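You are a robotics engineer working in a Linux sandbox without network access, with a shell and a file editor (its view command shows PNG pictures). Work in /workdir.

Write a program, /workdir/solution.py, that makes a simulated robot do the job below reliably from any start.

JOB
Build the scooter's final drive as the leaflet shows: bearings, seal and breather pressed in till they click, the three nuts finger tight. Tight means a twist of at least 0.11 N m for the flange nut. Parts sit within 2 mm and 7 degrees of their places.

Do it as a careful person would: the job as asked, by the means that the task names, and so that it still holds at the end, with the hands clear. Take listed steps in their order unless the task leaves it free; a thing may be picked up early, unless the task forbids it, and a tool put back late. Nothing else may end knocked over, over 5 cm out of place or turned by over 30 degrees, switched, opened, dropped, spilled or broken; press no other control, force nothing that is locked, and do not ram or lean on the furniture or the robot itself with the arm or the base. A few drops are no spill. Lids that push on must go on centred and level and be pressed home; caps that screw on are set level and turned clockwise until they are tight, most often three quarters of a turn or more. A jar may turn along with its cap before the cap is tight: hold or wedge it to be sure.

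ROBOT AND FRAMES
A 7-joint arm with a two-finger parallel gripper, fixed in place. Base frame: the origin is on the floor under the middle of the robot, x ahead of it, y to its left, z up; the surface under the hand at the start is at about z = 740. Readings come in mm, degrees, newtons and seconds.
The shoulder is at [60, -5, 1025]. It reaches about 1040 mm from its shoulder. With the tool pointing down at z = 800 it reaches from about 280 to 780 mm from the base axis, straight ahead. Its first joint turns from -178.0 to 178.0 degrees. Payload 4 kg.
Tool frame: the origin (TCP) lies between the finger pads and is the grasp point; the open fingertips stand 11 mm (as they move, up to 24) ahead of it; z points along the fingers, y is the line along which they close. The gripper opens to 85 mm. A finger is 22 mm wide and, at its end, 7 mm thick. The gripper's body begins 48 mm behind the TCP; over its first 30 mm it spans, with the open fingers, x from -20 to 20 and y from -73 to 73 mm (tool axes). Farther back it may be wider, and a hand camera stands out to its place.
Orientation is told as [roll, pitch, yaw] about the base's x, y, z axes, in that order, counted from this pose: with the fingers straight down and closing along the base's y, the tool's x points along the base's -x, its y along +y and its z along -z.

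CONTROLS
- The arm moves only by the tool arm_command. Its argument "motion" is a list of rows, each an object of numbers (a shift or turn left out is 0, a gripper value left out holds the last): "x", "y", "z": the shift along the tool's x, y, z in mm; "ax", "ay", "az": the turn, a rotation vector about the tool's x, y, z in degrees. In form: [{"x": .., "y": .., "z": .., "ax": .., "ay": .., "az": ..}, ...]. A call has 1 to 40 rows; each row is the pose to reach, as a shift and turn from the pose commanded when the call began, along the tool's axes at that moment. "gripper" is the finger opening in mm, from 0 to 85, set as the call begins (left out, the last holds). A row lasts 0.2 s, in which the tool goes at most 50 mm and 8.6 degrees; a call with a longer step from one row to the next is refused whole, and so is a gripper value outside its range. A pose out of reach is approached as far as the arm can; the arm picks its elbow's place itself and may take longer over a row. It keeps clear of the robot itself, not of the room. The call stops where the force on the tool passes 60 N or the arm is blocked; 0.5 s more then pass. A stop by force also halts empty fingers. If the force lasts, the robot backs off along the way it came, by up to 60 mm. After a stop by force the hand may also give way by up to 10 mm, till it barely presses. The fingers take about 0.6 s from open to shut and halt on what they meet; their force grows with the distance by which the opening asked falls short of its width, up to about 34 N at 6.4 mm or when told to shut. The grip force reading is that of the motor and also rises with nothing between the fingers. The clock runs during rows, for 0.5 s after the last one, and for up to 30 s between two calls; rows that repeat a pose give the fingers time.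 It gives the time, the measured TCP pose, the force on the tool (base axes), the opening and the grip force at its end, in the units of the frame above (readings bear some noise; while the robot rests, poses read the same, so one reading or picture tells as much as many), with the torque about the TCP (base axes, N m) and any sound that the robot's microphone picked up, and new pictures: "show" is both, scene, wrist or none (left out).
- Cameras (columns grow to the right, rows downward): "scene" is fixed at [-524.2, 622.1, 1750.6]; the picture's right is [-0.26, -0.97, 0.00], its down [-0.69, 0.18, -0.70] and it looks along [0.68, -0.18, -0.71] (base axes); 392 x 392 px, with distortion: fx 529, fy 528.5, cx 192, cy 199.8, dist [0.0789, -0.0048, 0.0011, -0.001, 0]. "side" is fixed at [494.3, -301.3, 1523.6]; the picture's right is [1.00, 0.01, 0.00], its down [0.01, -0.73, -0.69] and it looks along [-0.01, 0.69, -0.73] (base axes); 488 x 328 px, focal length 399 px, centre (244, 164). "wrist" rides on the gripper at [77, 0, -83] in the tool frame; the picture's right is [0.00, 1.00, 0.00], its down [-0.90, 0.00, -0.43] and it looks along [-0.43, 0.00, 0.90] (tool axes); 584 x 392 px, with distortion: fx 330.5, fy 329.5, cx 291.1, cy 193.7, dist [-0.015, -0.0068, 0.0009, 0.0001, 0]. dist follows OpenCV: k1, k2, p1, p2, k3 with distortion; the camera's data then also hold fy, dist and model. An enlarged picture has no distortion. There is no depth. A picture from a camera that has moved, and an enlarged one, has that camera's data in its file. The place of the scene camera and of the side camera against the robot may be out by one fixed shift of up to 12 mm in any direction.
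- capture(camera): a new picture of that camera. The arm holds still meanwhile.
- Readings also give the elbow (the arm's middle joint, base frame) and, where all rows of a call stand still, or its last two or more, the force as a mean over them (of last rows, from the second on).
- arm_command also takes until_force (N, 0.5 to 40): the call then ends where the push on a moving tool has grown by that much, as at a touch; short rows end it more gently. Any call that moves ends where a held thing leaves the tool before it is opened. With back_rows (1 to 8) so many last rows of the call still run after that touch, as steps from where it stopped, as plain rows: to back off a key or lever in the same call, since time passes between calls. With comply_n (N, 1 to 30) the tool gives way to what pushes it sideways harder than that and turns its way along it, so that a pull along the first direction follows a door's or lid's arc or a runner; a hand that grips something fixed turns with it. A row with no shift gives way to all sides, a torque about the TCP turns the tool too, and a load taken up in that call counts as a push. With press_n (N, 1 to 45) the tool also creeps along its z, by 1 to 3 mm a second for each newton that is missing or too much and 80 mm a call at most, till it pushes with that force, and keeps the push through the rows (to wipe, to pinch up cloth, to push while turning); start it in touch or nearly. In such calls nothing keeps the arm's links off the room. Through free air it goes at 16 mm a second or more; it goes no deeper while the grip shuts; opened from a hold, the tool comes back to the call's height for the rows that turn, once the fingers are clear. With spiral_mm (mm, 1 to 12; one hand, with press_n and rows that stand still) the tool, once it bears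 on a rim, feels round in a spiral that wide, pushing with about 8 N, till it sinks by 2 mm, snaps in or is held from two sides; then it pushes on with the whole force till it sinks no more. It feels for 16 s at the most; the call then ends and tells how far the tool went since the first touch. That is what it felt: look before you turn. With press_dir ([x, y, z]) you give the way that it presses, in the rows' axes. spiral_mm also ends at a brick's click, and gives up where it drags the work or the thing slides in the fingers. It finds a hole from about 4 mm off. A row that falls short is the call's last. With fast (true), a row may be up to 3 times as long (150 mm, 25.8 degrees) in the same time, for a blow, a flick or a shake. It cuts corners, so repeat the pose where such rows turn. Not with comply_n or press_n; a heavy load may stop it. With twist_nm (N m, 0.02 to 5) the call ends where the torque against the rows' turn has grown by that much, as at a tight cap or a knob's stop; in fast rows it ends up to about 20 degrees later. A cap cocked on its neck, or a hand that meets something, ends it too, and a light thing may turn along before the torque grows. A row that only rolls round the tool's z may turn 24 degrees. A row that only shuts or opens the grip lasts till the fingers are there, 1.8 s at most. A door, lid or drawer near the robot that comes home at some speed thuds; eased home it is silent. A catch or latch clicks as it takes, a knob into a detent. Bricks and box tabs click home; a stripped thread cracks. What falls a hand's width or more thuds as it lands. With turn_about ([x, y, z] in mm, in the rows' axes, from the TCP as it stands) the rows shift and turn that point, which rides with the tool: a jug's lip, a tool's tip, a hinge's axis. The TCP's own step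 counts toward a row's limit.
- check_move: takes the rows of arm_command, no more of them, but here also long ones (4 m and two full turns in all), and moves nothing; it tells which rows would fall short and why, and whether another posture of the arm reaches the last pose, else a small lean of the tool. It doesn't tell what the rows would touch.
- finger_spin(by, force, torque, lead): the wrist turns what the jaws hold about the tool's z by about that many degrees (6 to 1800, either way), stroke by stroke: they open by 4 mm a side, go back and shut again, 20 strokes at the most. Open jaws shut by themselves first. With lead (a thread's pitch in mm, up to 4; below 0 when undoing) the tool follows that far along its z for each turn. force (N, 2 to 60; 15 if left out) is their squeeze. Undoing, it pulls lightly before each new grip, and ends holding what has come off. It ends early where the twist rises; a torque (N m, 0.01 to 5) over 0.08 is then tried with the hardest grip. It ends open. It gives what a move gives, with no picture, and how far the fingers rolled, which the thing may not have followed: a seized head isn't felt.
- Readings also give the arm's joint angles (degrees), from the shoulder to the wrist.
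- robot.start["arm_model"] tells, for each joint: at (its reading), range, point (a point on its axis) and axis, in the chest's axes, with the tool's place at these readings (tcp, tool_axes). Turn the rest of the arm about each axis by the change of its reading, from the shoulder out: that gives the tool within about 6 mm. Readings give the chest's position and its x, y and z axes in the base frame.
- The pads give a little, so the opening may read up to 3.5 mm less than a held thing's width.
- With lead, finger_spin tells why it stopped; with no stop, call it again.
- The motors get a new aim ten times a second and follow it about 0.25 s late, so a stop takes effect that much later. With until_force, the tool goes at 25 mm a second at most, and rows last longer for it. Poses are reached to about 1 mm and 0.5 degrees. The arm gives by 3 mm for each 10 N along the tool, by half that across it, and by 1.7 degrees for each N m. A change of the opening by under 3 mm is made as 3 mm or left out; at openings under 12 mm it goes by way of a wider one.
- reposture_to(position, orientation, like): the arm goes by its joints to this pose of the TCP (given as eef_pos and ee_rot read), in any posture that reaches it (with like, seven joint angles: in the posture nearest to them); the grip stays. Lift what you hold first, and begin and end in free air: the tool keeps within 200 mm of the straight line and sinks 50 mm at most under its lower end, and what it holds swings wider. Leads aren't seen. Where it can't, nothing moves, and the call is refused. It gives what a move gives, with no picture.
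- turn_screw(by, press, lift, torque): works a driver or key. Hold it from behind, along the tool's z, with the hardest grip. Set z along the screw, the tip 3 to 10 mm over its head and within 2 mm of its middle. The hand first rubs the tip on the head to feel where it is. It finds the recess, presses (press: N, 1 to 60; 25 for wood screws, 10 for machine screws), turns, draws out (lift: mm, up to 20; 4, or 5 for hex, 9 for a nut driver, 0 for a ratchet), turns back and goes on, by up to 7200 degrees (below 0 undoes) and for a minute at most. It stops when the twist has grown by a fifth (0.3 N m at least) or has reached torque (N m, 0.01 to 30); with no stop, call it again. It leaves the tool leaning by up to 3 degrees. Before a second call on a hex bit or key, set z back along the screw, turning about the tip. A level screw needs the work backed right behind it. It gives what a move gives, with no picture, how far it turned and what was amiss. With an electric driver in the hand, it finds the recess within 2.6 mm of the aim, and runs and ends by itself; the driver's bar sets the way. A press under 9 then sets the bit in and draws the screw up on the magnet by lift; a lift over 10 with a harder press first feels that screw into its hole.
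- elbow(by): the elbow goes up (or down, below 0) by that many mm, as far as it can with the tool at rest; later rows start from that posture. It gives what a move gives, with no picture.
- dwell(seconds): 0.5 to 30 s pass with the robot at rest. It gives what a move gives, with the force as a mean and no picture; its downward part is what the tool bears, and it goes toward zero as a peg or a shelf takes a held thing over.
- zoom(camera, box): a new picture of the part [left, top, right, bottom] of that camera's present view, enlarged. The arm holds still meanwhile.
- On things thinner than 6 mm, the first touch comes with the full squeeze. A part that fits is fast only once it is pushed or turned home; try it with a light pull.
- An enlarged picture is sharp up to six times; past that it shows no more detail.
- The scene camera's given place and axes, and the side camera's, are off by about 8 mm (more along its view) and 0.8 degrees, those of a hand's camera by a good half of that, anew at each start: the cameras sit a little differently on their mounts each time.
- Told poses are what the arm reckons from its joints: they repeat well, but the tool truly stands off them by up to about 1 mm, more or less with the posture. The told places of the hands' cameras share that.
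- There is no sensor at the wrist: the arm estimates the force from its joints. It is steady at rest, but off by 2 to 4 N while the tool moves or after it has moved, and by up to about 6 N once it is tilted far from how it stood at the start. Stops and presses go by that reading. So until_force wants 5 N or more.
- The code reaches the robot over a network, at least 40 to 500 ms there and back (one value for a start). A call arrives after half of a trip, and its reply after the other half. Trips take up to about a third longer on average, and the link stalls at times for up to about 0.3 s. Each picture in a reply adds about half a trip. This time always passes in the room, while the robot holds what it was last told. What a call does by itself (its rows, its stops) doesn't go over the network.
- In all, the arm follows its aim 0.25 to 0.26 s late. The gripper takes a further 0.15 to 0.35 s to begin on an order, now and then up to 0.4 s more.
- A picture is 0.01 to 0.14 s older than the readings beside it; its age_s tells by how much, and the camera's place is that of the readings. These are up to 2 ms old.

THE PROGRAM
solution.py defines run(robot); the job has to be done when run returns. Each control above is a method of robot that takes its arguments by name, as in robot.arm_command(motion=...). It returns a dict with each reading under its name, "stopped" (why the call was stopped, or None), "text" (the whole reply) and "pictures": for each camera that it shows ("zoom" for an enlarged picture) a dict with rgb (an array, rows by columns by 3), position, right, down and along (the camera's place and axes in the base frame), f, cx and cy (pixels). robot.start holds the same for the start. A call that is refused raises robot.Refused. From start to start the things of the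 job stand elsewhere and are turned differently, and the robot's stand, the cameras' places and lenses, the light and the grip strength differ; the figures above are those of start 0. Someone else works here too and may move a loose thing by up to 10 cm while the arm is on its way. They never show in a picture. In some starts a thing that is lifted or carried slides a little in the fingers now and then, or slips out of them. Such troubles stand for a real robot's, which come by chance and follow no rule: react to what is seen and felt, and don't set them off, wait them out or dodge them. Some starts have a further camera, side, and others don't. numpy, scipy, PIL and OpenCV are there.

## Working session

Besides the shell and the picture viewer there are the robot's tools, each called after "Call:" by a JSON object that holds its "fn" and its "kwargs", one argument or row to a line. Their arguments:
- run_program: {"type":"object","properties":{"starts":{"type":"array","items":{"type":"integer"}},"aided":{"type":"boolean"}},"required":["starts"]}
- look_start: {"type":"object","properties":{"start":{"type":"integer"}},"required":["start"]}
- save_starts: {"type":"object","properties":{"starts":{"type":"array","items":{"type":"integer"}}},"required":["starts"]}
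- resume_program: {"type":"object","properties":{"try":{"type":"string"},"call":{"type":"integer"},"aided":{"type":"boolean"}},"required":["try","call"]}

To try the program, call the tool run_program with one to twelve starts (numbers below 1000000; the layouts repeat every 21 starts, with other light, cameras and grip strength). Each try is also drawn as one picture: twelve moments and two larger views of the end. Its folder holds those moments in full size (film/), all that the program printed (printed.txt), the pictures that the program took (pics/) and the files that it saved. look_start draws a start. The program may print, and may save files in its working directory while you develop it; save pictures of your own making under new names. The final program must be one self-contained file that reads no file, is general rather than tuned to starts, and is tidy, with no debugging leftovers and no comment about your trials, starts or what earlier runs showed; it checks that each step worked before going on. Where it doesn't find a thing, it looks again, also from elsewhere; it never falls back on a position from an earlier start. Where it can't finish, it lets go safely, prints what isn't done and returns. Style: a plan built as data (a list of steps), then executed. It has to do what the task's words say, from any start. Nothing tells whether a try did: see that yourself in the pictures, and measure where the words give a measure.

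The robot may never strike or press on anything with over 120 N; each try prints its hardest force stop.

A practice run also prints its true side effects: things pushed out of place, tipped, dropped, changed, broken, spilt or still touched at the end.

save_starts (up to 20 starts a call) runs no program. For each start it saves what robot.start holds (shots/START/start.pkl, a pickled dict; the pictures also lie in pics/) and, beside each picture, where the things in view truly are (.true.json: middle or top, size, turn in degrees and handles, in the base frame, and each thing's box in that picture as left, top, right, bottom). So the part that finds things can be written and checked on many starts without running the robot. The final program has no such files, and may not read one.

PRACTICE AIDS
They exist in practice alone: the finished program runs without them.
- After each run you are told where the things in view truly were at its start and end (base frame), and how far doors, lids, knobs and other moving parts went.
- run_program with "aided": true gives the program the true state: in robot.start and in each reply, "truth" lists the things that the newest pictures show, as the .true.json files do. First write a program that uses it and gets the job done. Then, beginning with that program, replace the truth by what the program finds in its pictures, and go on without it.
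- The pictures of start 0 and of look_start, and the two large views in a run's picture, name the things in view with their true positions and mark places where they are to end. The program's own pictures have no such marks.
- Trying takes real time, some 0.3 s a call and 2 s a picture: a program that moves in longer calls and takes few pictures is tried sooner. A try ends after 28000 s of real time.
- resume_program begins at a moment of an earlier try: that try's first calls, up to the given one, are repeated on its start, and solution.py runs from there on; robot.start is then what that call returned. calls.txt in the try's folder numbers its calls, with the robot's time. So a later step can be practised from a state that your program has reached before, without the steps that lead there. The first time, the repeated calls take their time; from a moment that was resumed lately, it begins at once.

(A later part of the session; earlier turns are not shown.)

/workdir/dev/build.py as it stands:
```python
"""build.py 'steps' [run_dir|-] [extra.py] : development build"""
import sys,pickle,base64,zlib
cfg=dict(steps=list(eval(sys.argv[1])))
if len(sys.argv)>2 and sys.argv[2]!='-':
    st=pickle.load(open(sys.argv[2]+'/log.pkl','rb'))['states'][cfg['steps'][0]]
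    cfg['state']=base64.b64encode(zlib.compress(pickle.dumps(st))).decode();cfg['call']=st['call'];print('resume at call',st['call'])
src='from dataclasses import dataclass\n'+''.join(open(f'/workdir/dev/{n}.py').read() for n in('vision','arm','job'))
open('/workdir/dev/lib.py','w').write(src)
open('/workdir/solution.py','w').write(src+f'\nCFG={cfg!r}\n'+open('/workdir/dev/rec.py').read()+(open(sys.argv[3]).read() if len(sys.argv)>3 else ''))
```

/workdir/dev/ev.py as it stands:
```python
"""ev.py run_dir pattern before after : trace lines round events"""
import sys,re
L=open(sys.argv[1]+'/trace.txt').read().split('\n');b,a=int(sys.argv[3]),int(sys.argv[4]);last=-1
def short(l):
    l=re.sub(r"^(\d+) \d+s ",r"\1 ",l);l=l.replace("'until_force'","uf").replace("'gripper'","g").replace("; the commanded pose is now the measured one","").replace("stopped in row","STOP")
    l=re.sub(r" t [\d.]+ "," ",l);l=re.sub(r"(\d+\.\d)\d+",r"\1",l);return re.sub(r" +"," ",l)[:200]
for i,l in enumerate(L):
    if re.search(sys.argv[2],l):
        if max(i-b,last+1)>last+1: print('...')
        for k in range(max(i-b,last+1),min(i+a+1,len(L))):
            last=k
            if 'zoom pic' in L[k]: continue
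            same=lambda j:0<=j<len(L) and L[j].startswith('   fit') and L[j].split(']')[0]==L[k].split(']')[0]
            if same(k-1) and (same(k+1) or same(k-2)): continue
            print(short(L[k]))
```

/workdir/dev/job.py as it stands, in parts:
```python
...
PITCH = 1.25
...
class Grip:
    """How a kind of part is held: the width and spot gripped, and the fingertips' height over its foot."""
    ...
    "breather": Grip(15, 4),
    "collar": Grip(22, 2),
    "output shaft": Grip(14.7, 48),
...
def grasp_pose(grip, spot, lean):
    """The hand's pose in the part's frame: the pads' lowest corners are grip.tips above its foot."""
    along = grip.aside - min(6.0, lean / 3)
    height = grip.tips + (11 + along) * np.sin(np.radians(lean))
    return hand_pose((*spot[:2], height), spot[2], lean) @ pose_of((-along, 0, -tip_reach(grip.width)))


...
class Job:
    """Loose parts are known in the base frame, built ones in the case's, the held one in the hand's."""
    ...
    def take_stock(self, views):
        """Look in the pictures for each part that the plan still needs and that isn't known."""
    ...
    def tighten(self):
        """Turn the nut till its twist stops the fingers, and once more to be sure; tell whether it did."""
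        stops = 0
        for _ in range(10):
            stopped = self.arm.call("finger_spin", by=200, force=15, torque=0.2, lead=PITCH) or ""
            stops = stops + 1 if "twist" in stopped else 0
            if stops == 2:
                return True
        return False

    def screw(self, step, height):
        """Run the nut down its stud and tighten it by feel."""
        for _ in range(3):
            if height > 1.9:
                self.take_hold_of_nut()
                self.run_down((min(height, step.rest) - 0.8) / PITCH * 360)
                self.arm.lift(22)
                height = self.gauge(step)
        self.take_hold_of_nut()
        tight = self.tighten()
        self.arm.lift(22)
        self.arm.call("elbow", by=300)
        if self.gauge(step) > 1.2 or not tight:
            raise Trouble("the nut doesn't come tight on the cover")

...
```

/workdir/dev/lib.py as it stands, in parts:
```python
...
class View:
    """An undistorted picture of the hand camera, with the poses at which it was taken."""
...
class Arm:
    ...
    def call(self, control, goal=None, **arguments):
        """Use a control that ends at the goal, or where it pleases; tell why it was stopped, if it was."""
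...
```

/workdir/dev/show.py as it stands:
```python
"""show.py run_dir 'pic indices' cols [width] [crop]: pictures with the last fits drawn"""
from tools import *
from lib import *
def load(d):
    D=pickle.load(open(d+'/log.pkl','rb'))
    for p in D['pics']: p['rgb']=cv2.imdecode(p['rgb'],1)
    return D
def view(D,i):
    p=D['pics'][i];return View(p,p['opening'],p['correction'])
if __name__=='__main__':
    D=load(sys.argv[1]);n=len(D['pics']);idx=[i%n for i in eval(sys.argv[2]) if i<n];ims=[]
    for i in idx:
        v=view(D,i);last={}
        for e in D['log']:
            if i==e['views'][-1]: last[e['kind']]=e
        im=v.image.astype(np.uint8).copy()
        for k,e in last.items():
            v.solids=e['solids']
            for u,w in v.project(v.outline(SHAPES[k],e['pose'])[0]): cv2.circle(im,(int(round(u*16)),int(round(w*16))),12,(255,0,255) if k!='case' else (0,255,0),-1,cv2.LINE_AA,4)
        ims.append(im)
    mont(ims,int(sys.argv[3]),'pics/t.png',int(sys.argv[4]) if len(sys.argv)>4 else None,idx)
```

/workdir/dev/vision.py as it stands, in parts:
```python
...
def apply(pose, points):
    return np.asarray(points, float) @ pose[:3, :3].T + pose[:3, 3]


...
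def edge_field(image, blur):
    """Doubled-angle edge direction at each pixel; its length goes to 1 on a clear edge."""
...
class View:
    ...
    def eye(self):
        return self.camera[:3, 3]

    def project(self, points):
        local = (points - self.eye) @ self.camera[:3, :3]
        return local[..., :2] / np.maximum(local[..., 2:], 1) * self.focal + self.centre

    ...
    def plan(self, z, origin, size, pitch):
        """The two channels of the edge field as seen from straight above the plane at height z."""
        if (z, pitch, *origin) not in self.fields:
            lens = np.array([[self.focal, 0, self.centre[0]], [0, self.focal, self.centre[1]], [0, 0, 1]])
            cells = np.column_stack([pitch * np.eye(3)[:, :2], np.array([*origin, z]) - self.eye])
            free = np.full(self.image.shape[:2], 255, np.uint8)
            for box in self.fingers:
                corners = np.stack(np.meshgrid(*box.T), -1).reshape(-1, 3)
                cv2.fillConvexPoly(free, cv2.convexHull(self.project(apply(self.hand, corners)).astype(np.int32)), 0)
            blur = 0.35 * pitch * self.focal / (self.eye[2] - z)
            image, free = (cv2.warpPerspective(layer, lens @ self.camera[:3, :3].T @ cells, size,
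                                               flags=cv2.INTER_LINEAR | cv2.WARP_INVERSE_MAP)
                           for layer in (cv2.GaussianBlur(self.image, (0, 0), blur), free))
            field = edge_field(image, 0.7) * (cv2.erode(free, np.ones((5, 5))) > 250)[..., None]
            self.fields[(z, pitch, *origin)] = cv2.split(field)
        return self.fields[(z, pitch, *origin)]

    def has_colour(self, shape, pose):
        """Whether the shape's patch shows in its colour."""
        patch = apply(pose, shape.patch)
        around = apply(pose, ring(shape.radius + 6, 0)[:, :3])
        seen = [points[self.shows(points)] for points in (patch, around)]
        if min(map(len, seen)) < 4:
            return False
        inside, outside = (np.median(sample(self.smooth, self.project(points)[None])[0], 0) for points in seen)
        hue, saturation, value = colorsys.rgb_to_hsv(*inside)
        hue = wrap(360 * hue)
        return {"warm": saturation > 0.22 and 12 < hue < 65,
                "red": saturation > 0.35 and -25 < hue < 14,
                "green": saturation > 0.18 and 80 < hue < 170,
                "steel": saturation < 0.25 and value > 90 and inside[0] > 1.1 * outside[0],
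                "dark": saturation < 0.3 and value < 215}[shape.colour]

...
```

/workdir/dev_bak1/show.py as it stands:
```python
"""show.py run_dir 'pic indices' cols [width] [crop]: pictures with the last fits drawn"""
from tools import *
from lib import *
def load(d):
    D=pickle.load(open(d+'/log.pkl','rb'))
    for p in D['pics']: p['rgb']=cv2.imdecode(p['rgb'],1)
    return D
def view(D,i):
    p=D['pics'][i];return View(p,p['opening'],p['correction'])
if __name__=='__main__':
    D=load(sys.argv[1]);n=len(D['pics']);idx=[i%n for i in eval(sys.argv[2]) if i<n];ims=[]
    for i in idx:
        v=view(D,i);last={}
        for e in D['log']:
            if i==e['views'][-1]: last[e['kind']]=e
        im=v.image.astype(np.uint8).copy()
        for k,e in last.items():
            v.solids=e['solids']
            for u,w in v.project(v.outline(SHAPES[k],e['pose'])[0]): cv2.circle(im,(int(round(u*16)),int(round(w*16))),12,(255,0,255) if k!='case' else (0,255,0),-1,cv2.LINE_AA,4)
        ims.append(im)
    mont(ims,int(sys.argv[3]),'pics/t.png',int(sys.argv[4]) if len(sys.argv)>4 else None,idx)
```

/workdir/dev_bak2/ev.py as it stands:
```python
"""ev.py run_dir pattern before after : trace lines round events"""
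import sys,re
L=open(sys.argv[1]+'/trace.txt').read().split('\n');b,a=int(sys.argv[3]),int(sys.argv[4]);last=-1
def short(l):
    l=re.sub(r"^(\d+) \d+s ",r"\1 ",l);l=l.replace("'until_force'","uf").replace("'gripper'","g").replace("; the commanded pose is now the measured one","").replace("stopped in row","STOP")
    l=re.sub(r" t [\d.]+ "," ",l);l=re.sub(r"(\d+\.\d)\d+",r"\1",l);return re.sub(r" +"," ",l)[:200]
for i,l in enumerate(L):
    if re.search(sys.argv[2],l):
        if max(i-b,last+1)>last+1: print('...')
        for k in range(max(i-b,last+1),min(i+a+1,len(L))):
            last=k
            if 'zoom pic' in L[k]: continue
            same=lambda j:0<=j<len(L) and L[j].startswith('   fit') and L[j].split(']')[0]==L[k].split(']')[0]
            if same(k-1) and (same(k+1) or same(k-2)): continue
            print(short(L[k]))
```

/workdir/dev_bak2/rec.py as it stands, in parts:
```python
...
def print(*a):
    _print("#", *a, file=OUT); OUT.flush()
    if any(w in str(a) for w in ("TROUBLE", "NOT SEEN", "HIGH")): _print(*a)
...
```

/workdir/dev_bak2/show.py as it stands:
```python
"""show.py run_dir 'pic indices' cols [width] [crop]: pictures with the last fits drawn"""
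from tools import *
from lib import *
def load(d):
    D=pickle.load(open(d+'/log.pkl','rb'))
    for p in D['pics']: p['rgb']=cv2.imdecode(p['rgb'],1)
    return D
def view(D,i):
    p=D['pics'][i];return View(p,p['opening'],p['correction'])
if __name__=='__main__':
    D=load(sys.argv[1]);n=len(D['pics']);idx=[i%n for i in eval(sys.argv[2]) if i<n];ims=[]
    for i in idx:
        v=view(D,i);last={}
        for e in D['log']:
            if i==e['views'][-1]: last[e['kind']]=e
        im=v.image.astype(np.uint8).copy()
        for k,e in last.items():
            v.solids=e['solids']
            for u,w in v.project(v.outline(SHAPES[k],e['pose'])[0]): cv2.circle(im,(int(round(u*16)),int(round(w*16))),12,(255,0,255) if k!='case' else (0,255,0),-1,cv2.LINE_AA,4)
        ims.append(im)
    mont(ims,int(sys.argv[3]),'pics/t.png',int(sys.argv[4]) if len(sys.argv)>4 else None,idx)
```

Call:
{"fn": "run_program", "kwargs": {
  "starts": [33,34,35,36,37,38,39,40,41,42,43,44]
}}

```text
start 33: the program ran to its end; ended at 1103 s after 474 calls; force stops 0; side effects: none; picture: runs/019_start33/film.png
truly, at the start (base frame, mm): gear case on its stand middle [488.0, 304.0, 783.0], turned -45.0 degrees; dark countershaft middle [605.0, 159.0, 770.0], turned -45.0 degrees; long output shaft middle [654.0, 110.0, 785.0], turned -45.0 degrees; golden input shaft middle [689.0, 180.0, 769.0], turned -162.0 degrees; large final gear middle [542.0, 78.0, 754.0], turned -45.0 degrees; smaller counter gear middle [610.0, -50.0, 752.0], turned 30.0 degrees; bronze collar middle [831.0, 158.0, 744.0], turned -163.0 degrees; countershaft washer middle [753.0, 11.0, 752.0], turned -45.0 degrees; case dowel middle [705.0, -37.0, 755.0], turned -45.0 degrees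; case dowel middle [663.0, -80.0, 755.0], turned -45.0 degrees; green case gasket middle [208.0, 409.0, 752.0], turned -33.0 degrees; gear case cover middle [288.0, 532.0, 774.0], turned -33.0 degrees; ball bearing middle [640.0, 305.0, 745.0], turned 117.0 degrees; ball bearing middle [761.0, 116.0, 749.0], turned 171.0 degrees; ball bearing middle [664.0, 19.0, 749.0], turned 3.0 degrees; flange nut middle [196.0, 639.0, 750.0], turned -33.0 degrees
truly, at the end (base frame, mm): gear case on its stand middle [488.0, 304.0, 783.0], turned -45.0 degrees; dark countershaft middle [486.0, 305.0, 783.0], turned -30.0 degrees; long output shaft middle [518.0, 274.0, 798.0], turned -29.0 degrees; golden input shaft middle [459.0, 334.0, 783.0], turned -180.0 degrees; large final gear middle [517.0, 274.0, 781.0], turned -23.0 degrees; smaller counter gear middle [486.0, 305.0, 790.0], turned 31.0 degrees; case dowel middle [497.0, 347.0, 768.0], turned -150.0 degrees; green case gasket middle [488.0, 303.0, 769.0], turned -45.0 degrees; gear case cover middle [488.0, 304.0, 799.0], turned -45.0 degrees; ball bearing middle [487.0, 305.0, 763.0], turned 131.0 degrees; ball bearing middle [518.0, 274.0, 763.0], turned -178.0 degrees; ball bearing middle [458.0, 334.0, 763.0], turned -17.0 degrees; flange nut middle [436.0, 356.0, 817.0], turned -54.0 degrees; flange nut middle [562.0, 288.0, 817.0], turned -112.0 degrees; flange nut middle [504.0, 230.0, 817.0], turned -97.0 degrees; oil seal middle [517.0, 275.0, 816.0], turned -126.0 degrees

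start 34: the program ran to its end; ended at 1197 s after 526 calls; force stops 0; side effects: none; picture: runs/019_start34/film.png
truly, at the start (base frame, mm): gear case on its stand middle [461.0, 414.0, 783.0], turned -54.0 degrees; dark countershaft middle [563.0, 256.0, 770.0], turned -44.0 degrees; long output shaft middle [614.0, 207.0, 785.0], turned -44.0 degrees; golden input shaft middle [664.0, 158.0, 770.0], turned -44.0 degrees; large final gear middle [502.0, 173.0, 754.0], turned -44.0 degrees; smaller counter gear middle [564.0, 41.0, 752.0], turned -2.0 degrees; bronze collar middle [833.0, 305.0, 744.0], turned 41.0 degrees; countershaft washer middle [714.0, 110.0, 752.0], turned -44.0 degrees; case dowel middle [667.0, 61.0, 755.0], turned -44.0 degrees; case dowel middle [626.0, 18.0, 755.0], turned -44.0 degrees; green case gasket middle [144.0, 532.0, 752.0], turned -43.0 degrees; gear case cover middle [244.0, 640.0, 774.0], turned -43.0 degrees; ball bearing middle [611.0, 332.0, 749.0], turned 6.0 degrees; ball bearing middle [661.0, 256.0, 749.0], turned -44.0 degrees; ball bearing middle [711.0, 207.0, 749.0], turned -44.0 degrees; flange nut middle [170.0, 761.0, 750.0], turned -43.0 degrees
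truly, at the end (base frame, mm): gear case on its stand middle [462.0, 414.0, 783.0], turned -54.0 degrees; dark countershaft middle [461.0, 416.0, 783.0], turned -26.0 degrees; long output shaft middle [486.0, 380.0, 798.0], turned -23.0 degrees; golden input shaft middle [437.0, 448.0, 783.0], turned 20.0 degrees; large final gear middle [486.0, 380.0, 781.0], turned -26.0 degrees; smaller counter gear middle [461.0, 416.0, 790.0], turned 87.0 degrees; bronze collar middle [486.0, 380.0, 795.0], turned 75.0 degrees; countershaft washer middle [460.0, 416.0, 799.0], turned 23.0 degrees; case dowel middle [478.0, 455.0, 768.0], turned -134.0 degrees; case dowel middle [433.0, 381.0, 768.0], turned -8.0 degrees; green case gasket middle [462.0, 413.0, 769.0], turned -55.0 degrees; gear case cover middle [462.0, 413.0, 799.0], turned -54.0 degrees; ball bearing middle [437.0, 448.0, 763.0], turned 67.0 degrees; ball bearing middle [460.0, 416.0, 763.0], turned 46.0 degrees; ball bearing middle [486.0, 380.0, 763.0], turned -17.0 degrees; flange nut middle [418.0, 474.0, 817.0], turned -123.0 degrees
6 the fingers missed the collar
6 the collar is no longer where it was
6 the part slipped out of the fingers
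17 the part slipped out of the fingers

start 35: the program ran to its end; ended at 434 s after 271 calls; force stops 0; side effects: none; picture: runs/019_start35/film.png
truly, at the start (base frame, mm): gear case on its stand middle [399.0, 444.0, 783.0], turned -41.0 degrees; dark countershaft middle [499.0, 265.0, 770.0], turned -45.0 degrees; long output shaft middle [548.0, 216.0, 785.0], turned -45.0 degrees; golden input shaft middle [598.0, 166.0, 770.0], turned -45.0 degrees; large final gear middle [436.0, 184.0, 754.0], turned -45.0 degrees; smaller counter gear middle [517.0, 144.0, 752.0], turned 55.0 degrees; bronze collar middle [573.0, 379.0, 744.0], turned -5.0 degrees; countershaft washer middle [647.0, 117.0, 752.0], turned -45.0 degrees; case dowel middle [599.0, 69.0, 755.0], turned -45.0 degrees; case dowel middle [556.0, 26.0, 755.0], turned -45.0 degrees; green case gasket middle [72.0, 514.0, 752.0], turned -40.0 degrees; gear case cover middle [168.0, 626.0, 774.0], turned -40.0 degrees; ball bearing middle [698.0, 281.0, 745.0], turned -125.0 degrees; ball bearing middle [596.0, 264.0, 749.0], turned -45.0 degrees; ball bearing middle [665.0, 214.0, 749.0], turned -140.0 degrees; flange nut middle [89.0, 743.0, 750.0], turned -40.0 degrees
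truly, at the end (base frame, mm): gear case on its stand middle [399.0, 444.0, 783.0], turned -41.0 degrees; dark countershaft middle [398.0, 446.0, 783.0], turned -27.0 degrees; long output shaft middle [431.0, 416.0, 798.0], turned -27.0 degrees; golden input shaft middle [598.0, 166.0, 770.0], turned -45.0 degrees; large final gear middle [393.0, 314.0, 750.0], turned -161.0 degrees; smaller counter gear middle [517.0, 144.0, 752.0], turned 55.0 degrees; bronze collar middle [573.0, 379.0, 744.0], turned -5.0 degrees; countershaft washer middle [647.0, 117.0, 752.0], turned -45.0 degrees; case dowel middle [599.0, 69.0, 755.0], turned -45.0 degrees; case dowel middle [557.0, 26.0, 755.0], turned -45.0 degrees; green case gasket middle [72.0, 514.0, 752.0], turned -40.0 degrees; gear case cover middle [168.0, 626.0, 774.0], turned -40.0 degrees; ball bearing middle [430.0, 416.0, 763.0], turned -108.0 degrees; ball bearing middle [367.0, 472.0, 763.0], turned 28.0 degrees; ball bearing middle [397.0, 445.0, 763.0], turned -169.0 degrees; flange nut middle [89.0, 743.0, 750.0], turned -40.0 degrees
5 the part slipped out of the fingers
5 no large gear is to be seen
5 no large gear is to be seen
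5 no large gear is to be seen
5 no large gear is to be seen
5 no large gear is to be seen
5 no large gear is to be seen
5 no large gear is to be seen
Stopped because no large gear is to be seen. Not done: large gear, collar, input shaft, small gear, washer, first dowel, second dowel, gasket, cover, first nut, second nut, third nut, seal, breather.

start 36: the program ran to its end; ended at 1131 s after 500 calls; force stops 0; side effects: none; picture: runs/019_start36/film.png
truly, at the start (base frame, mm): gear case on its stand middle [448.0, 471.0, 783.0], turned -33.0 degrees; dark countershaft middle [534.0, 301.0, 770.0], turned -45.0 degrees; long output shaft middle [583.0, 251.0, 785.0], turned -45.0 degrees; golden input shaft middle [470.0, 111.0, 769.0], turned 34.0 degrees; large final gear middle [471.0, 219.0, 754.0], turned -45.0 degrees; smaller counter gear middle [556.0, 116.0, 752.0], turned 46.0 degrees; bronze collar middle [768.0, 363.0, 744.0], turned 79.0 degrees; countershaft washer middle [682.0, 152.0, 752.0], turned -45.0 degrees; case dowel middle [634.0, 104.0, 755.0], turned -45.0 degrees; case dowel middle [592.0, 62.0, 755.0], turned -45.0 degrees; green case gasket middle [105.0, 552.0, 752.0], turned -50.0 degrees; gear case cover middle [217.0, 647.0, 774.0], turned -50.0 degrees; ball bearing middle [669.0, 354.0, 745.0], turned 59.0 degrees; ball bearing middle [613.0, 295.0, 749.0], turned 125.0 degrees; ball bearing middle [680.0, 234.0, 749.0], turned 50.0 degrees; flange nut middle [158.0, 775.0, 750.0], turned -50.0 degrees
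truly, at the end (base frame, mm): gear case on its stand middle [448.0, 471.0, 783.0], turned -33.0 degrees; dark countershaft middle [446.0, 472.0, 783.0], turned -19.0 degrees; long output shaft middle [483.0, 449.0, 798.0], turned -33.0 degrees; golden input shaft middle [412.0, 494.0, 783.0], turned 26.0 degrees; large final gear middle [483.0, 449.0, 781.0], turned -22.0 degrees; smaller counter gear middle [446.0, 472.0, 790.0], turned 52.0 degrees; green case gasket middle [449.0, 470.0, 769.0], turned -33.0 degrees; gear case cover middle [449.0, 471.0, 799.0], turned -33.0 degrees; ball bearing middle [483.0, 449.0, 763.0], turned 66.0 degrees; ball bearing middle [412.0, 494.0, 763.0], turned -148.0 degrees; ball bearing middle [446.0, 472.0, 763.0], turned 152.0 degrees; flange nut middle [386.0, 511.0, 817.0], turned -102.0 degrees; flange nut middle [524.0, 471.0, 817.0], turned -132.0 degrees; flange nut middle [480.0, 402.0, 817.0], turned -145.0 degrees; oil seal middle [483.0, 449.0, 816.0], turned -121.0 degrees; red breather cap middle [418.0, 491.0, 819.0], turned -39.0 degrees
1 the part slipped out of the fingers

start 37: the simulator could not run this start; take another

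start 38: the simulator could not run this start; take another

start 39: the program ran to its end; ended at 1228 s after 487 calls; force stops 0; side effects: none; picture: runs/019_start39/film.png
truly, at the start (base frame, mm): gear case on its stand middle [549.0, 367.0, 783.0], turned -31.0 degrees; dark countershaft middle [640.0, 194.0, 770.0], turned -45.0 degrees; long output shaft middle [689.0, 145.0, 785.0], turned -45.0 degrees; golden input shaft middle [722.0, 64.0, 769.0], turned -139.0 degrees; large final gear middle [577.0, 113.0, 754.0], turned -45.0 degrees; smaller counter gear middle [629.0, 4.0, 752.0], turned -91.0 degrees; bronze collar middle [830.0, 74.0, 748.0], turned -87.0 degrees; countershaft washer middle [788.0, 46.0, 752.0], turned -45.0 degrees; case dowel middle [740.0, -2.0, 755.0], turned -45.0 degrees; case dowel middle [698.0, -45.0, 755.0], turned -45.0 degrees; green case gasket middle [194.0, 444.0, 752.0], turned -49.0 degrees; gear case cover middle [334.0, 703.0, 770.0], turned 128.0 degrees; ball bearing middle [744.0, 274.0, 745.0], turned 49.0 degrees; ball bearing middle [738.0, 193.0, 749.0], turned -45.0 degrees; ball bearing middle [787.0, 144.0, 749.0], turned -45.0 degrees; flange nut middle [244.0, 668.0, 750.0], turned -49.0 degrees
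truly, at the end (base frame, mm): gear case on its stand middle [549.0, 367.0, 783.0], turned -31.0 degrees; dark countershaft middle [547.0, 368.0, 783.0], turned -29.0 degrees; long output shaft middle [585.0, 346.0, 798.0], turned -30.0 degrees; golden input shaft middle [513.0, 389.0, 783.0], turned -136.0 degrees; large final gear middle [585.0, 346.0, 781.0], turned -26.0 degrees; smaller counter gear middle [547.0, 368.0, 790.0], turned -82.0 degrees; green case gasket middle [550.0, 366.0, 769.0], turned -31.0 degrees; gear case cover middle [550.0, 366.0, 799.0], turned -30.0 degrees; ball bearing middle [547.0, 368.0, 763.0], turned 2.0 degrees; ball bearing middle [513.0, 388.0, 763.0], turned -64.0 degrees; ball bearing middle [585.0, 345.0, 763.0], turned -4.0 degrees; flange nut middle [485.0, 404.0, 817.0], turned -147.0 degrees; flange nut middle [625.0, 370.0, 817.0], turned -152.0 degrees; flange nut middle [583.0, 299.0, 817.0], turned -142.0 degrees; oil seal middle [585.0, 346.0, 816.0], turned -121.0 degrees; red breather cap middle [518.0, 385.0, 819.0], turned -34.0 degrees
1 the fingers met something on their way down to the bearing

start 40: the simulator could not run this start; take another

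start 41: the simulator could not run this start; take another

start 42: the program ran to its end; ended at 1185 s after 477 calls; force stops 0; side effects: none; picture: runs/019_start42/film.png
truly, at the start (base frame, mm): gear case on its stand middle [498.0, 455.0, 783.0], turned -42.0 degrees; dark countershaft middle [605.0, 301.0, 770.0], turned -45.0 degrees; long output shaft middle [654.0, 251.0, 785.0], turned -45.0 degrees; golden input shaft middle [668.0, 210.0, 769.0], turned -150.0 degrees; large final gear middle [542.0, 219.0, 754.0], turned -45.0 degrees; smaller counter gear middle [587.0, 100.0, 752.0], turned 132.0 degrees; bronze collar middle [801.0, 238.0, 748.0], turned -134.0 degrees; countershaft washer middle [753.0, 152.0, 752.0], turned -45.0 degrees; case dowel middle [705.0, 104.0, 755.0], turned -45.0 degrees; case dowel middle [663.0, 62.0, 755.0], turned -45.0 degrees; green case gasket middle [177.0, 551.0, 752.0], turned -52.0 degrees; gear case cover middle [293.0, 641.0, 774.0], turned -52.0 degrees; ball bearing middle [653.0, 349.0, 749.0], turned -45.0 degrees; ball bearing middle [681.0, 301.0, 749.0], turned 168.0 degrees; ball bearing middle [752.0, 250.0, 749.0], turned -45.0 degrees; flange nut middle [239.0, 772.0, 750.0], turned -52.0 degrees
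truly, at the end (base frame, mm): gear case on its stand middle [498.0, 455.0, 783.0], turned -42.0 degrees; dark countershaft middle [496.0, 457.0, 783.0], turned -28.0 degrees; long output shaft middle [529.0, 427.0, 798.0], turned -27.0 degrees; golden input shaft middle [467.0, 484.0, 783.0], turned -73.0 degrees; large final gear middle [530.0, 427.0, 781.0], turned -42.0 degrees; smaller counter gear middle [496.0, 457.0, 790.0], turned 132.0 degrees; bronze collar middle [529.0, 427.0, 795.0], turned -115.0 degrees; countershaft washer middle [496.0, 457.0, 799.0], turned -56.0 degrees; case dowel middle [505.0, 499.0, 768.0], turned -162.0 degrees; case dowel middle [477.0, 417.0, 768.0], turned 3.0 degrees; green case gasket middle [499.0, 454.0, 769.0], turned -42.0 degrees; gear case cover middle [498.0, 454.0, 799.0], turned -42.0 degrees; ball bearing middle [467.0, 483.0, 763.0], turned 27.0 degrees; ball bearing middle [497.0, 457.0, 763.0], turned 89.0 degrees; ball bearing middle [529.0, 427.0, 763.0], turned -20.0 degrees; flange nut middle [443.0, 505.0, 817.0], turned -124.0 degrees

start 43: the simulator could not run this start; take another

start 44: the program ran to its end; ended at 1142 s after 465 calls; force stops 0; side effects: none; picture: runs/019_start44/film.png
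truly, at the start (base frame, mm): gear case on its stand middle [390.0, 436.0, 783.0], turned 120.0 degrees; dark countershaft middle [486.0, 253.0, 770.0], turned -50.0 degrees; long output shaft middle [531.0, 199.0, 785.0], turned -50.0 degrees; golden input shaft middle [575.0, 145.0, 770.0], turned -50.0 degrees; large final gear middle [416.0, 178.0, 754.0], turned -50.0 degrees; smaller counter gear middle [485.0, 120.0, 752.0], turned -1.0 degrees; bronze collar middle [581.0, 375.0, 744.0], turned -21.0 degrees; countershaft washer middle [620.0, 91.0, 752.0], turned -50.0 degrees; case dowel middle [567.0, 48.0, 755.0], turned -50.0 degrees; case dowel middle [521.0, 10.0, 755.0], turned -50.0 degrees; green case gasket middle [94.0, 509.0, 752.0], turned -43.0 degrees; gear case cover middle [194.0, 617.0, 774.0], turned -43.0 degrees; ball bearing middle [538.0, 296.0, 749.0], turned -50.0 degrees; ball bearing middle [591.0, 226.0, 749.0], turned 125.0 degrees; ball bearing middle [628.0, 189.0, 749.0], turned -50.0 degrees; flange nut middle [120.0, 737.0, 750.0], turned -43.0 degrees
truly, at the end (base frame, mm): gear case on its stand middle [390.0, 436.0, 783.0], turned 120.0 degrees; dark countershaft middle [391.0, 435.0, 783.0], turned -15.0 degrees; long output shaft middle [368.0, 473.0, 798.0], turned -20.0 degrees; golden input shaft middle [411.0, 400.0, 783.0], turned 16.0 degrees; large final gear middle [368.0, 472.0, 781.0], turned -14.0 degrees; smaller counter gear middle [391.0, 435.0, 790.0], turned 68.0 degrees; case dowel middle [421.0, 467.0, 768.0], turned -6.0 degrees; green case gasket middle [389.0, 437.0, 769.0], turned 120.0 degrees; gear case cover middle [389.0, 437.0, 799.0], turned 120.0 degrees; ball bearing middle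 [411.0, 400.0, 763.0], turned 4.0 degrees; ball bearing middle [391.0, 435.0, 763.0], turned 87.0 degrees; ball bearing middle [368.0, 473.0, 763.0], turned -11.0 degrees; flange nut middle [427.0, 372.0, 817.0], turned -126.0 degrees; flange nut middle [322.0, 471.0, 817.0], turned -111.0 degrees; flange nut middle [393.0, 512.0, 817.0], turned -129.0 degrees; oil seal middle [368.0, 472.0, 816.0], turned -58.0 degrees
```

```bash
cd /workdir
for s in 37 38 40 41 43; do tail -n 1 runs/019_start$s/trace.txt | cut -c1-100; done; for s in 33 34 36 39 42 44; do echo "== $s $(tail -n 1 runs/019_start$s/trace.txt | cut -c1-12)"; grep " fin " runs/019_start$s/trace.txt | sed -E 's/.* e [0-9]+ (\S+) fingers rolled: ([0-9.]+)\|strokes: ([0-9]+)(.*)/\2\/\3\4/; s/\|stopped: the twist at the wrist rose to the torque asked for/T/' | tr '\n' ' '; echo; grep "^# gauge" runs/019_start$s/trace.txt | sed -E 's/.*float64\((\S+)\), (T|F).*/\1\2/; s/F//' | tr '\n' ' '; echo; grep -o "heard: [a-z ,]*" runs/019_start$s/trace.txt | sort | uniq -c | tr '\n' ' '; echo; done; cat runs/019_start33/printed.txt; ls runs/019_start33
```

```text
30 zoom pic 16
30 zoom pic 16
   fit bearing [24] [575.37 259.66 740.8 ] d [ 0.14 -0.15  0.  ] yaw -1.2 tilt 0.0 q 0.94
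53 305s arm 2 {} t 123.0 [530.6, 415.7, 792.3] [0.1, 0.4, -133.8] F [1.6, 0.8, 1.2] w 17.7 0.0 e 125
32 zoom pic 17
== 33 474 3904s ar
200.0/2 200.0/3 63.0/3T 2.0/2T 200.0/2 200.0/3 141.0/3T 2.0/2T 200.0/2 200.0/3 32.0/2T 2.0/2T 
1.2 -0.1T 1.0 -0.1T 1.4 0.0T -0.2 -0.0 0.8 0.8 0.2 0.3 -0.3 0.1 -0.4 0.1 -0.4 6.7 1.1 -0.7 6.4 1.3 -1.2 6.8 1.1 -0.4 1.3 0.1T 0.3 -0.4T 
      5 heard: snap 
== 34 526 3791s ar
200.0/2 200.0/3 2.0/2T 2.0/2T 200.0/2 200.0/3 118.0/3T 2.0/2T 200.0/2 200.0/3 165.0/5T 1.0/2T 
0.8 -0.1T 0.9 -0.0T 1.0 -0.0T -0.1 0.1 0.7 -0.5 0.3 0.2 -0.2 -0.0 -0.5 0.5 -0.0 7.6 1.4 0.4 6.5 0.9 -0.9 6.4 1.0 -0.8 2.0 0.3T -0.3T 
      5 heard: snap 
== 36 500 3998s ar
200.0/2 167.0/5T 42.0/2T 200.0/2 200.0/3 67.0/3T 1.0/2T 200.0/2 200.0/3 141.0/3T 2.0/2T 
1.0 -0.1T 1.1 -0.2T 1.3 -0.1T -0.0 0.3 0.5 0.8 0.4 0.2 0.3 -1.0 -0.9 -0.0 -0.6 7.9 0.4 0.2 6.8 1.1 -0.5 6.4 0.9 -1.4 1.3 0.1T 0.6 -0.6T 
      5 heard: snap 
== 39 487 4209s ar
200.0/2 200.0/3 141.0/3T 2.0/2T 200.0/2 200.0/3 68.0/3T 2.0/2T 200.0/2 200.0/3 71.0/3T 2.0/2T 
1.0 -0.1T 1.0 -0.2T 1.2 -0.0T 0.4 0.3 0.6 -1.4 0.6 0.1 0.0 0.2 -0.2 0.2 -0.4 6.4 0.8 -1.2 6.7 0.7 -0.5 6.6 1.0 -0.9 1.6 0.3T 0.5 -0.5T 
      5 heard: snap 
== 42 477 4142s ar
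200.0/2 200.0/3 120.0/4T 2.0/2T 200.0/2 200.0/3 32.0/2T 2.0/2T 200.0/2 200.0/3 200.0/5 2.0/2T 2.0/2T 
1.3 0.1T 1.4 0.1T 1.3 -0.1T 0.3 -0.1 0.4 0.2 0.2 0.3 0.2 0.2 -0.5 -0.1 -0.4 6.5 0.7 -1.0 6.8 1.1 -0.5 6.4 0.9 -0.6 1.5 0.5T 0.7 -0.4T 
      5 heard: snap 
== 44 465 3818s ar
200.0/2 200.0/3 42.0/2T 2.0/2T 200.0/2 200.0/3 118.0/3T 2.0/2T 200.0/2 200.0/3 129.0/4T 2.0/2T 
0.7 -0.5T 1.0 -0.3T 1.5 0.2T -0.2 0.2 0.6 -0.3 0.2 0.1 -0.2 -0.6 -0.3 0.4 -0.1 6.8 1.1 -0.6 6.5 0.9 -0.8 6.6 1.1 -0.8 1.9 0.3T 0.2T 
      5 heard: snap 
calls.txt
film
film.png
log.pkl
pics
printed.txt
solution.py
trace.txt
```

View /workdir/runs/019_start34/film.png

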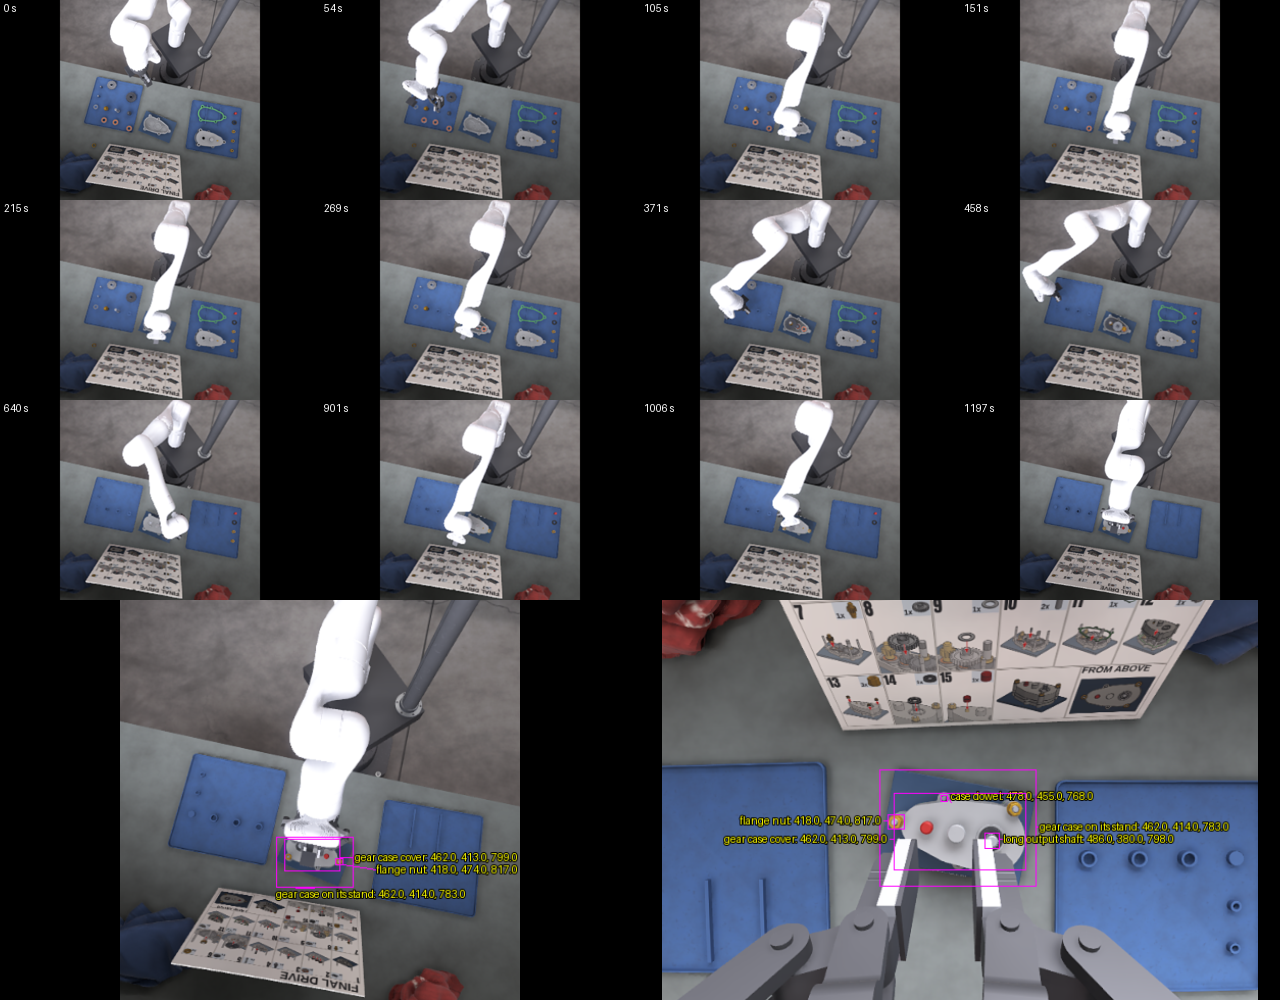

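```bash
cd /workdir; python3 dev/ev.py runs/019_start35 "slipped" 4 16 | cut -c1-150; echo; python3 dev/ev.py runs/019_start34 "missed the collar" 9 2 | cut -c1-150;  python3 dev/ev.py runs/019_start34 "slipped" 4 0 | cut -c1-190; python3 dev/ev.py runs/019_start36 "slipped" 3 0 | cut -c1-190; python3 dev/ev.py runs/019_start39 "met some" 3 0 | cut -c1-190; cat runs/019_start37/printed.txt | head; dmesg 2>/dev/null | tail -n 3; cat /sys/fs/cgroup/memory.events /sys/fs/cgroup/memory.max /sys/fs/cgroup/memory.peak 2>/dev/null
cat > dev/x1.py <<'EOF'
from show import *
import resource,time
D=pickle.load(open('runs/019_start33/log.pkl','rb'));print([cv2.imdecode(D['pics'][i]['rgb'],1).shape for i in (0,3,7,30)])
m=lambda:resource.getrusage(0).ru_maxrss//1000
print(m())
V=[View(dict(p,rgb=cv2.imdecode(p['rgb'],1)),p['opening'],p['correction']) for p in D['pics'][7:17]];print(m())
j=Job.__new__(Job);j.case=D['states'][0]['d']['case'];j.loose=[];j.built={};t=time.time();j.take_stock(V);print(m(),time.time()-t,len(j.loose),[len(v.fields) for v in V])
EOF
python3 dev/x1.py
```

```text
...
 fit large gear [52] [436.3 184.1 746.1] d [-0.0 0.0 -0. ] yaw -0.2 tilt 0.0 q 0.8
142 arm 3 {g: 0.0} [435.4, 183.2, 783.0] [-0.1, -0.1, -149.9] F [0.1, 1.8, 0.5] w 22.8 29.7 e 1359 
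143 arm 4 {} [435.5, 183.4, 797.2] [-0.1, -0.1, -149.9] F [-0.3, -0.2, -2.2] w 22.8 29.6 e 1368 
144 arm 13 {} [389.2, 370.2, 888.2] [0.2, -0.1, -125.3] F [0.7, -0.6, -2.2] w 0.0 24.5 e 1373 heard: thud|STOP 11: the held thing left the tool
# TROUBLE the part slipped out of the fingers
145 arm 3 {g: 8.0} [389.4, 370.2, 888.3] [0.2, 0.0, -125.4] F [0.1, -0.5, -2.0] w 8.0 0.0 e 1373 
146 arm 2 {} [389.2, 370.4, 887.2] [0.2, 0.0, -125.4] F [-0.4, -0.9, -1.4] w 8.0 0.0 e 1373 
147 arm 5 {g: 85.0} [398.0, 326.6, 972.5] [-0.2, 25.5, -135.9] F [-0.9, 2.0, -1.0] w 84.7 0.1 e 1436 
149 arm 3 {g: 85.0} [344.1, 372.6, 970.6] [0.3, 25.1, -127.5] F [0.2, 1.6, -1.1] w 84.7 0.0 e 1437 
# take_stock [] cpu 0
151 arm 5 {} [414.6, 398.3, 931.6] [-0.3, 0.1, -131.5] F [-0.2, -0.5, -1.4] w 84.7 0.1 e 1366 
153 arm 17 {} [350.0, 376.8, 933.0] [-0.1, 0.0, -7.6] F [-0.3, 0.8, -1.2] w 84.7 0.1 e 1375 
155 arm 20 {} [383.8, 349.9, 932.6] [0.0, 0.1, -163.0] F [-0.2, 1.4, -0.1] w 84.7 0.1 e 1393 
156 arm 13 {} [402.8, 331.4, 932.4] [-0.2, 0.0, 104.2] F [-0.6, 0.0, -0.6] w 84.7 0.1 e 1388 
# seek 58 
158 arm 20 {g: 85.0} [211.2, 548.0, 1080.2] [-0.3, 20.4, -128.0] F [0.5, 2.8, -1.5] w 84.7 0.0 e 1414 

...
 fit collar [57] [833.4 304.7 741.4] d [0.1 0.2 0. ] yaw 0.1 tilt 0.0 q 0.9
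 fit collar [56, 57] [834.0 304.3 745.6] d [-0.1 -0.4 -0. ] yaw 0.1 tilt 0.0 q 0.7
 fit collar [56, 57] [833.4 304.7 741.4] d [0.0 0.0 0. ] yaw 0.1 tilt 0.0 q 0.9
 fit collar [57] [833.4 304.7 741.4] d [-0.0 -0.0 0. ] yaw 0.1 tilt 0.0 q 0.9
159 arm 3 {uf: 7} [827.6, 302.4, 769.8] [0.0, 27.0, -164.8] F [-2.4, 0.4, -1.3] w 32.0 0.0 e 1166 
 fit collar [58] [833.4 304.6 741.4] d [-0.0 -0.1 0. ] yaw 0.1 tilt 0.0 q 0.8
161 arm 3 {g: 0.0} [827.5, 302.8, 769.6] [-0.1, 26.8, -164.9] F [-0.8, 2.2, -1.8] w 0.0 29.0 e 1166 
162 arm 3 {g: 31.0} [827.7, 302.9, 771.2] [-0.2, 26.9, -164.9] F [-2.0, 1.9, 1.1] w 30.8 0.1 e 1167 
# TROUBLE the fingers missed the collar
163 arm 4 {} [827.8, 302.4, 880.8] [-0.1, 26.8, -164.9] F [-0.9, 2.7, -1.4] w 30.8 0.0 e 1212 
164 arm 3 {} [790.6, 244.0, 876.3] [0.0, 15.0, -161.7] F [0.1, 2.4, -0.8] w 30.8 0.1 e 1209 
...
 fit collar [64] [839.3 325.5 741.4] d [0.0 0.2 0. ] yaw -0.0 tilt 0.0 q 0.9
177 arm 3 {g: 0.0} [834.2, 320.9, 769.7] [-0.1, 29.9, -135.0] F [-1.2, 1.6, -0.3] w 21.6 36.7 e 1144 
178 arm 4 {} [834.2, 320.9, 783.6] [-0.1, 29.9, -135.0] F [0.4, 1.3, -0.1] w 0.0 30.1 e 1150 STOP 4: the held thing left the tool
# TROUBLE the part slipped out of the fingers
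...
 fit seal [146] [ 59.0 639.9 745.6] d [-0.0 -0.0 0. ] yaw 1.1 tilt 0.0 q 0.7
469 arm 3 {g: 24.5} [58.2, 639.7, 771.1] [0.3, -0.2, -89.2] F [-1.5, 1.1, 0.2] w 28.0 10.2 e 1226 
470 arm 4 {} [58.2, 639.3, 785.1] [0.2, -0.2, -89.2] F [-1.3, 3.0, -3.3] w 28.0 11.3 e 1234 
471 arm 20 {} [304.1, 517.1, 877.9] [-0.4, -0.2, -76.9] F [0.5, 2.3, -1.6] w 24.0 0.0 e 1319 STOP 15: the held thing left the tool
# TROUBLE the part slipped out of the fingers
...
 fit bearing [26] [679.8 233.4 744.4] d [-0.1 0.1 -0. ] yaw 2.0 tilt 0.0 q 0.9
61 arm 3 {g: 0.0} [680.5, 233.1, 771.3] [0.3, 0.1, -163.7] F [2.3, 0.1, 0.3] w 34.8 32.9 e 1212 
62 arm 4 {} [680.6, 233.1, 784.6] [0.3, 0.1, -163.7] F [2.6, -1.5, -1.1] w 0.0 23.9 e 1218 STOP 4: the held thing left the tool
# TROUBLE the part slipped out of the fingers
...
 fit bearing [24, 25] [744.4 274.8 741.5] d [-0.1 0.1 -0. ] yaw 1.6 tilt 0.0 q 0.9
 fit bearing [25] [744.5 274.7 741.5] d [ 0.1 -0.1 -0. ] yaw 1.6 tilt 0.0 q 0.9
60 arm 3 {uf: 7} [744.1, 274.9, 774.6] [0.3, 8.9, -178.9] F [0.6, -0.8, 2.3] w 43.7 0.6 e 1173 STOP 3: FORCE
# TROUBLE the fingers met something on their way down to the bearing
[(391, 584, 3), (391, 584, 3), (391, 584, 3), (391, 584, 3)]
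111
167
604 35.13872408866882 19 [21, 21, 20, 21, 21, 21, 21, 21, 20, 20]
```

```bash
cd /workdir; python3 - <<'EOF'
s=open('dev/vision.py').read()
i=s.index("        if (z, pitch, *origin) not in self.fields:");j=s.index("    def has_colour")
s=s[:i]+'''        lens = np.array([[self.focal, 0, self.centre[0]], [0, self.focal, self.centre[1]], [0, 0, 1]])
        cells = np.column_stack([pitch * np.eye(3)[:, :2], np.array([*origin, z]) - self.eye])
        free = np.full(self.image.shape[:2], 255, np.uint8)
        for box in self.fingers:
            corners = np.stack(np.meshgrid(*box.T), -1).reshape(-1, 3)
            cv2.fillConvexPoly(free, cv2.convexHull(self.project(apply(self.hand, corners)).astype(np.int32)), 0)
        blur = 0.35 * pitch * self.focal / (self.eye[2] - z)
        image, free = (cv2.warpPerspective(layer, lens @ self.camera[:3, :3].T @ cells, size,
                                           flags=cv2.INTER_LINEAR | cv2.WARP_INVERSE_MAP)
                       for layer in (cv2.GaussianBlur(self.image, (0, 0), blur), free))
        return cv2.split(edge_field(image, 0.7) * (cv2.erode(free, np.ones((5, 5))) > 250)[..., None])

'''+s[j:]
open('dev/vision.py','w').write(s)
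s=open('dev/job.py').read()
s=s.replace('"collar": Grip(22, 2)','"collar": Grip(22, 1.2)').replace("min(6.0, lean / 3)","min(7.5, lean / 3)")
old=s[s.index('        """Turn the nut till its twist'):s.index("    def screw(")]
s=s.replace(old,'''        """Turn the nut till the twist stops a fresh grip at once; tell whether it came to that."""
        for _ in range(10):
            stopped = self.arm.call("finger_spin", by=200, force=15, torque=0.2, lead=PITCH) or ""
            if "twist" in stopped and abs(self.arm.reply["fingers rolled"]) < 10:
                return True
        return False

''')
open('dev/job.py','w').write(s)
EOF
python3 dev/build.py "range(0,19)"; python3 dev/x1.py; python3 dev/show.py runs/019_start35 "[53,54,55,56,57,58]" 3 520
```

```text
[(391, 584, 3), (391, 584, 3), (391, 584, 3), (391, 584, 3)]
111
167
234 35.59759163856506 19 [2, 2, 1, 2, 2, 2, 2, 2, 1, 1]
```

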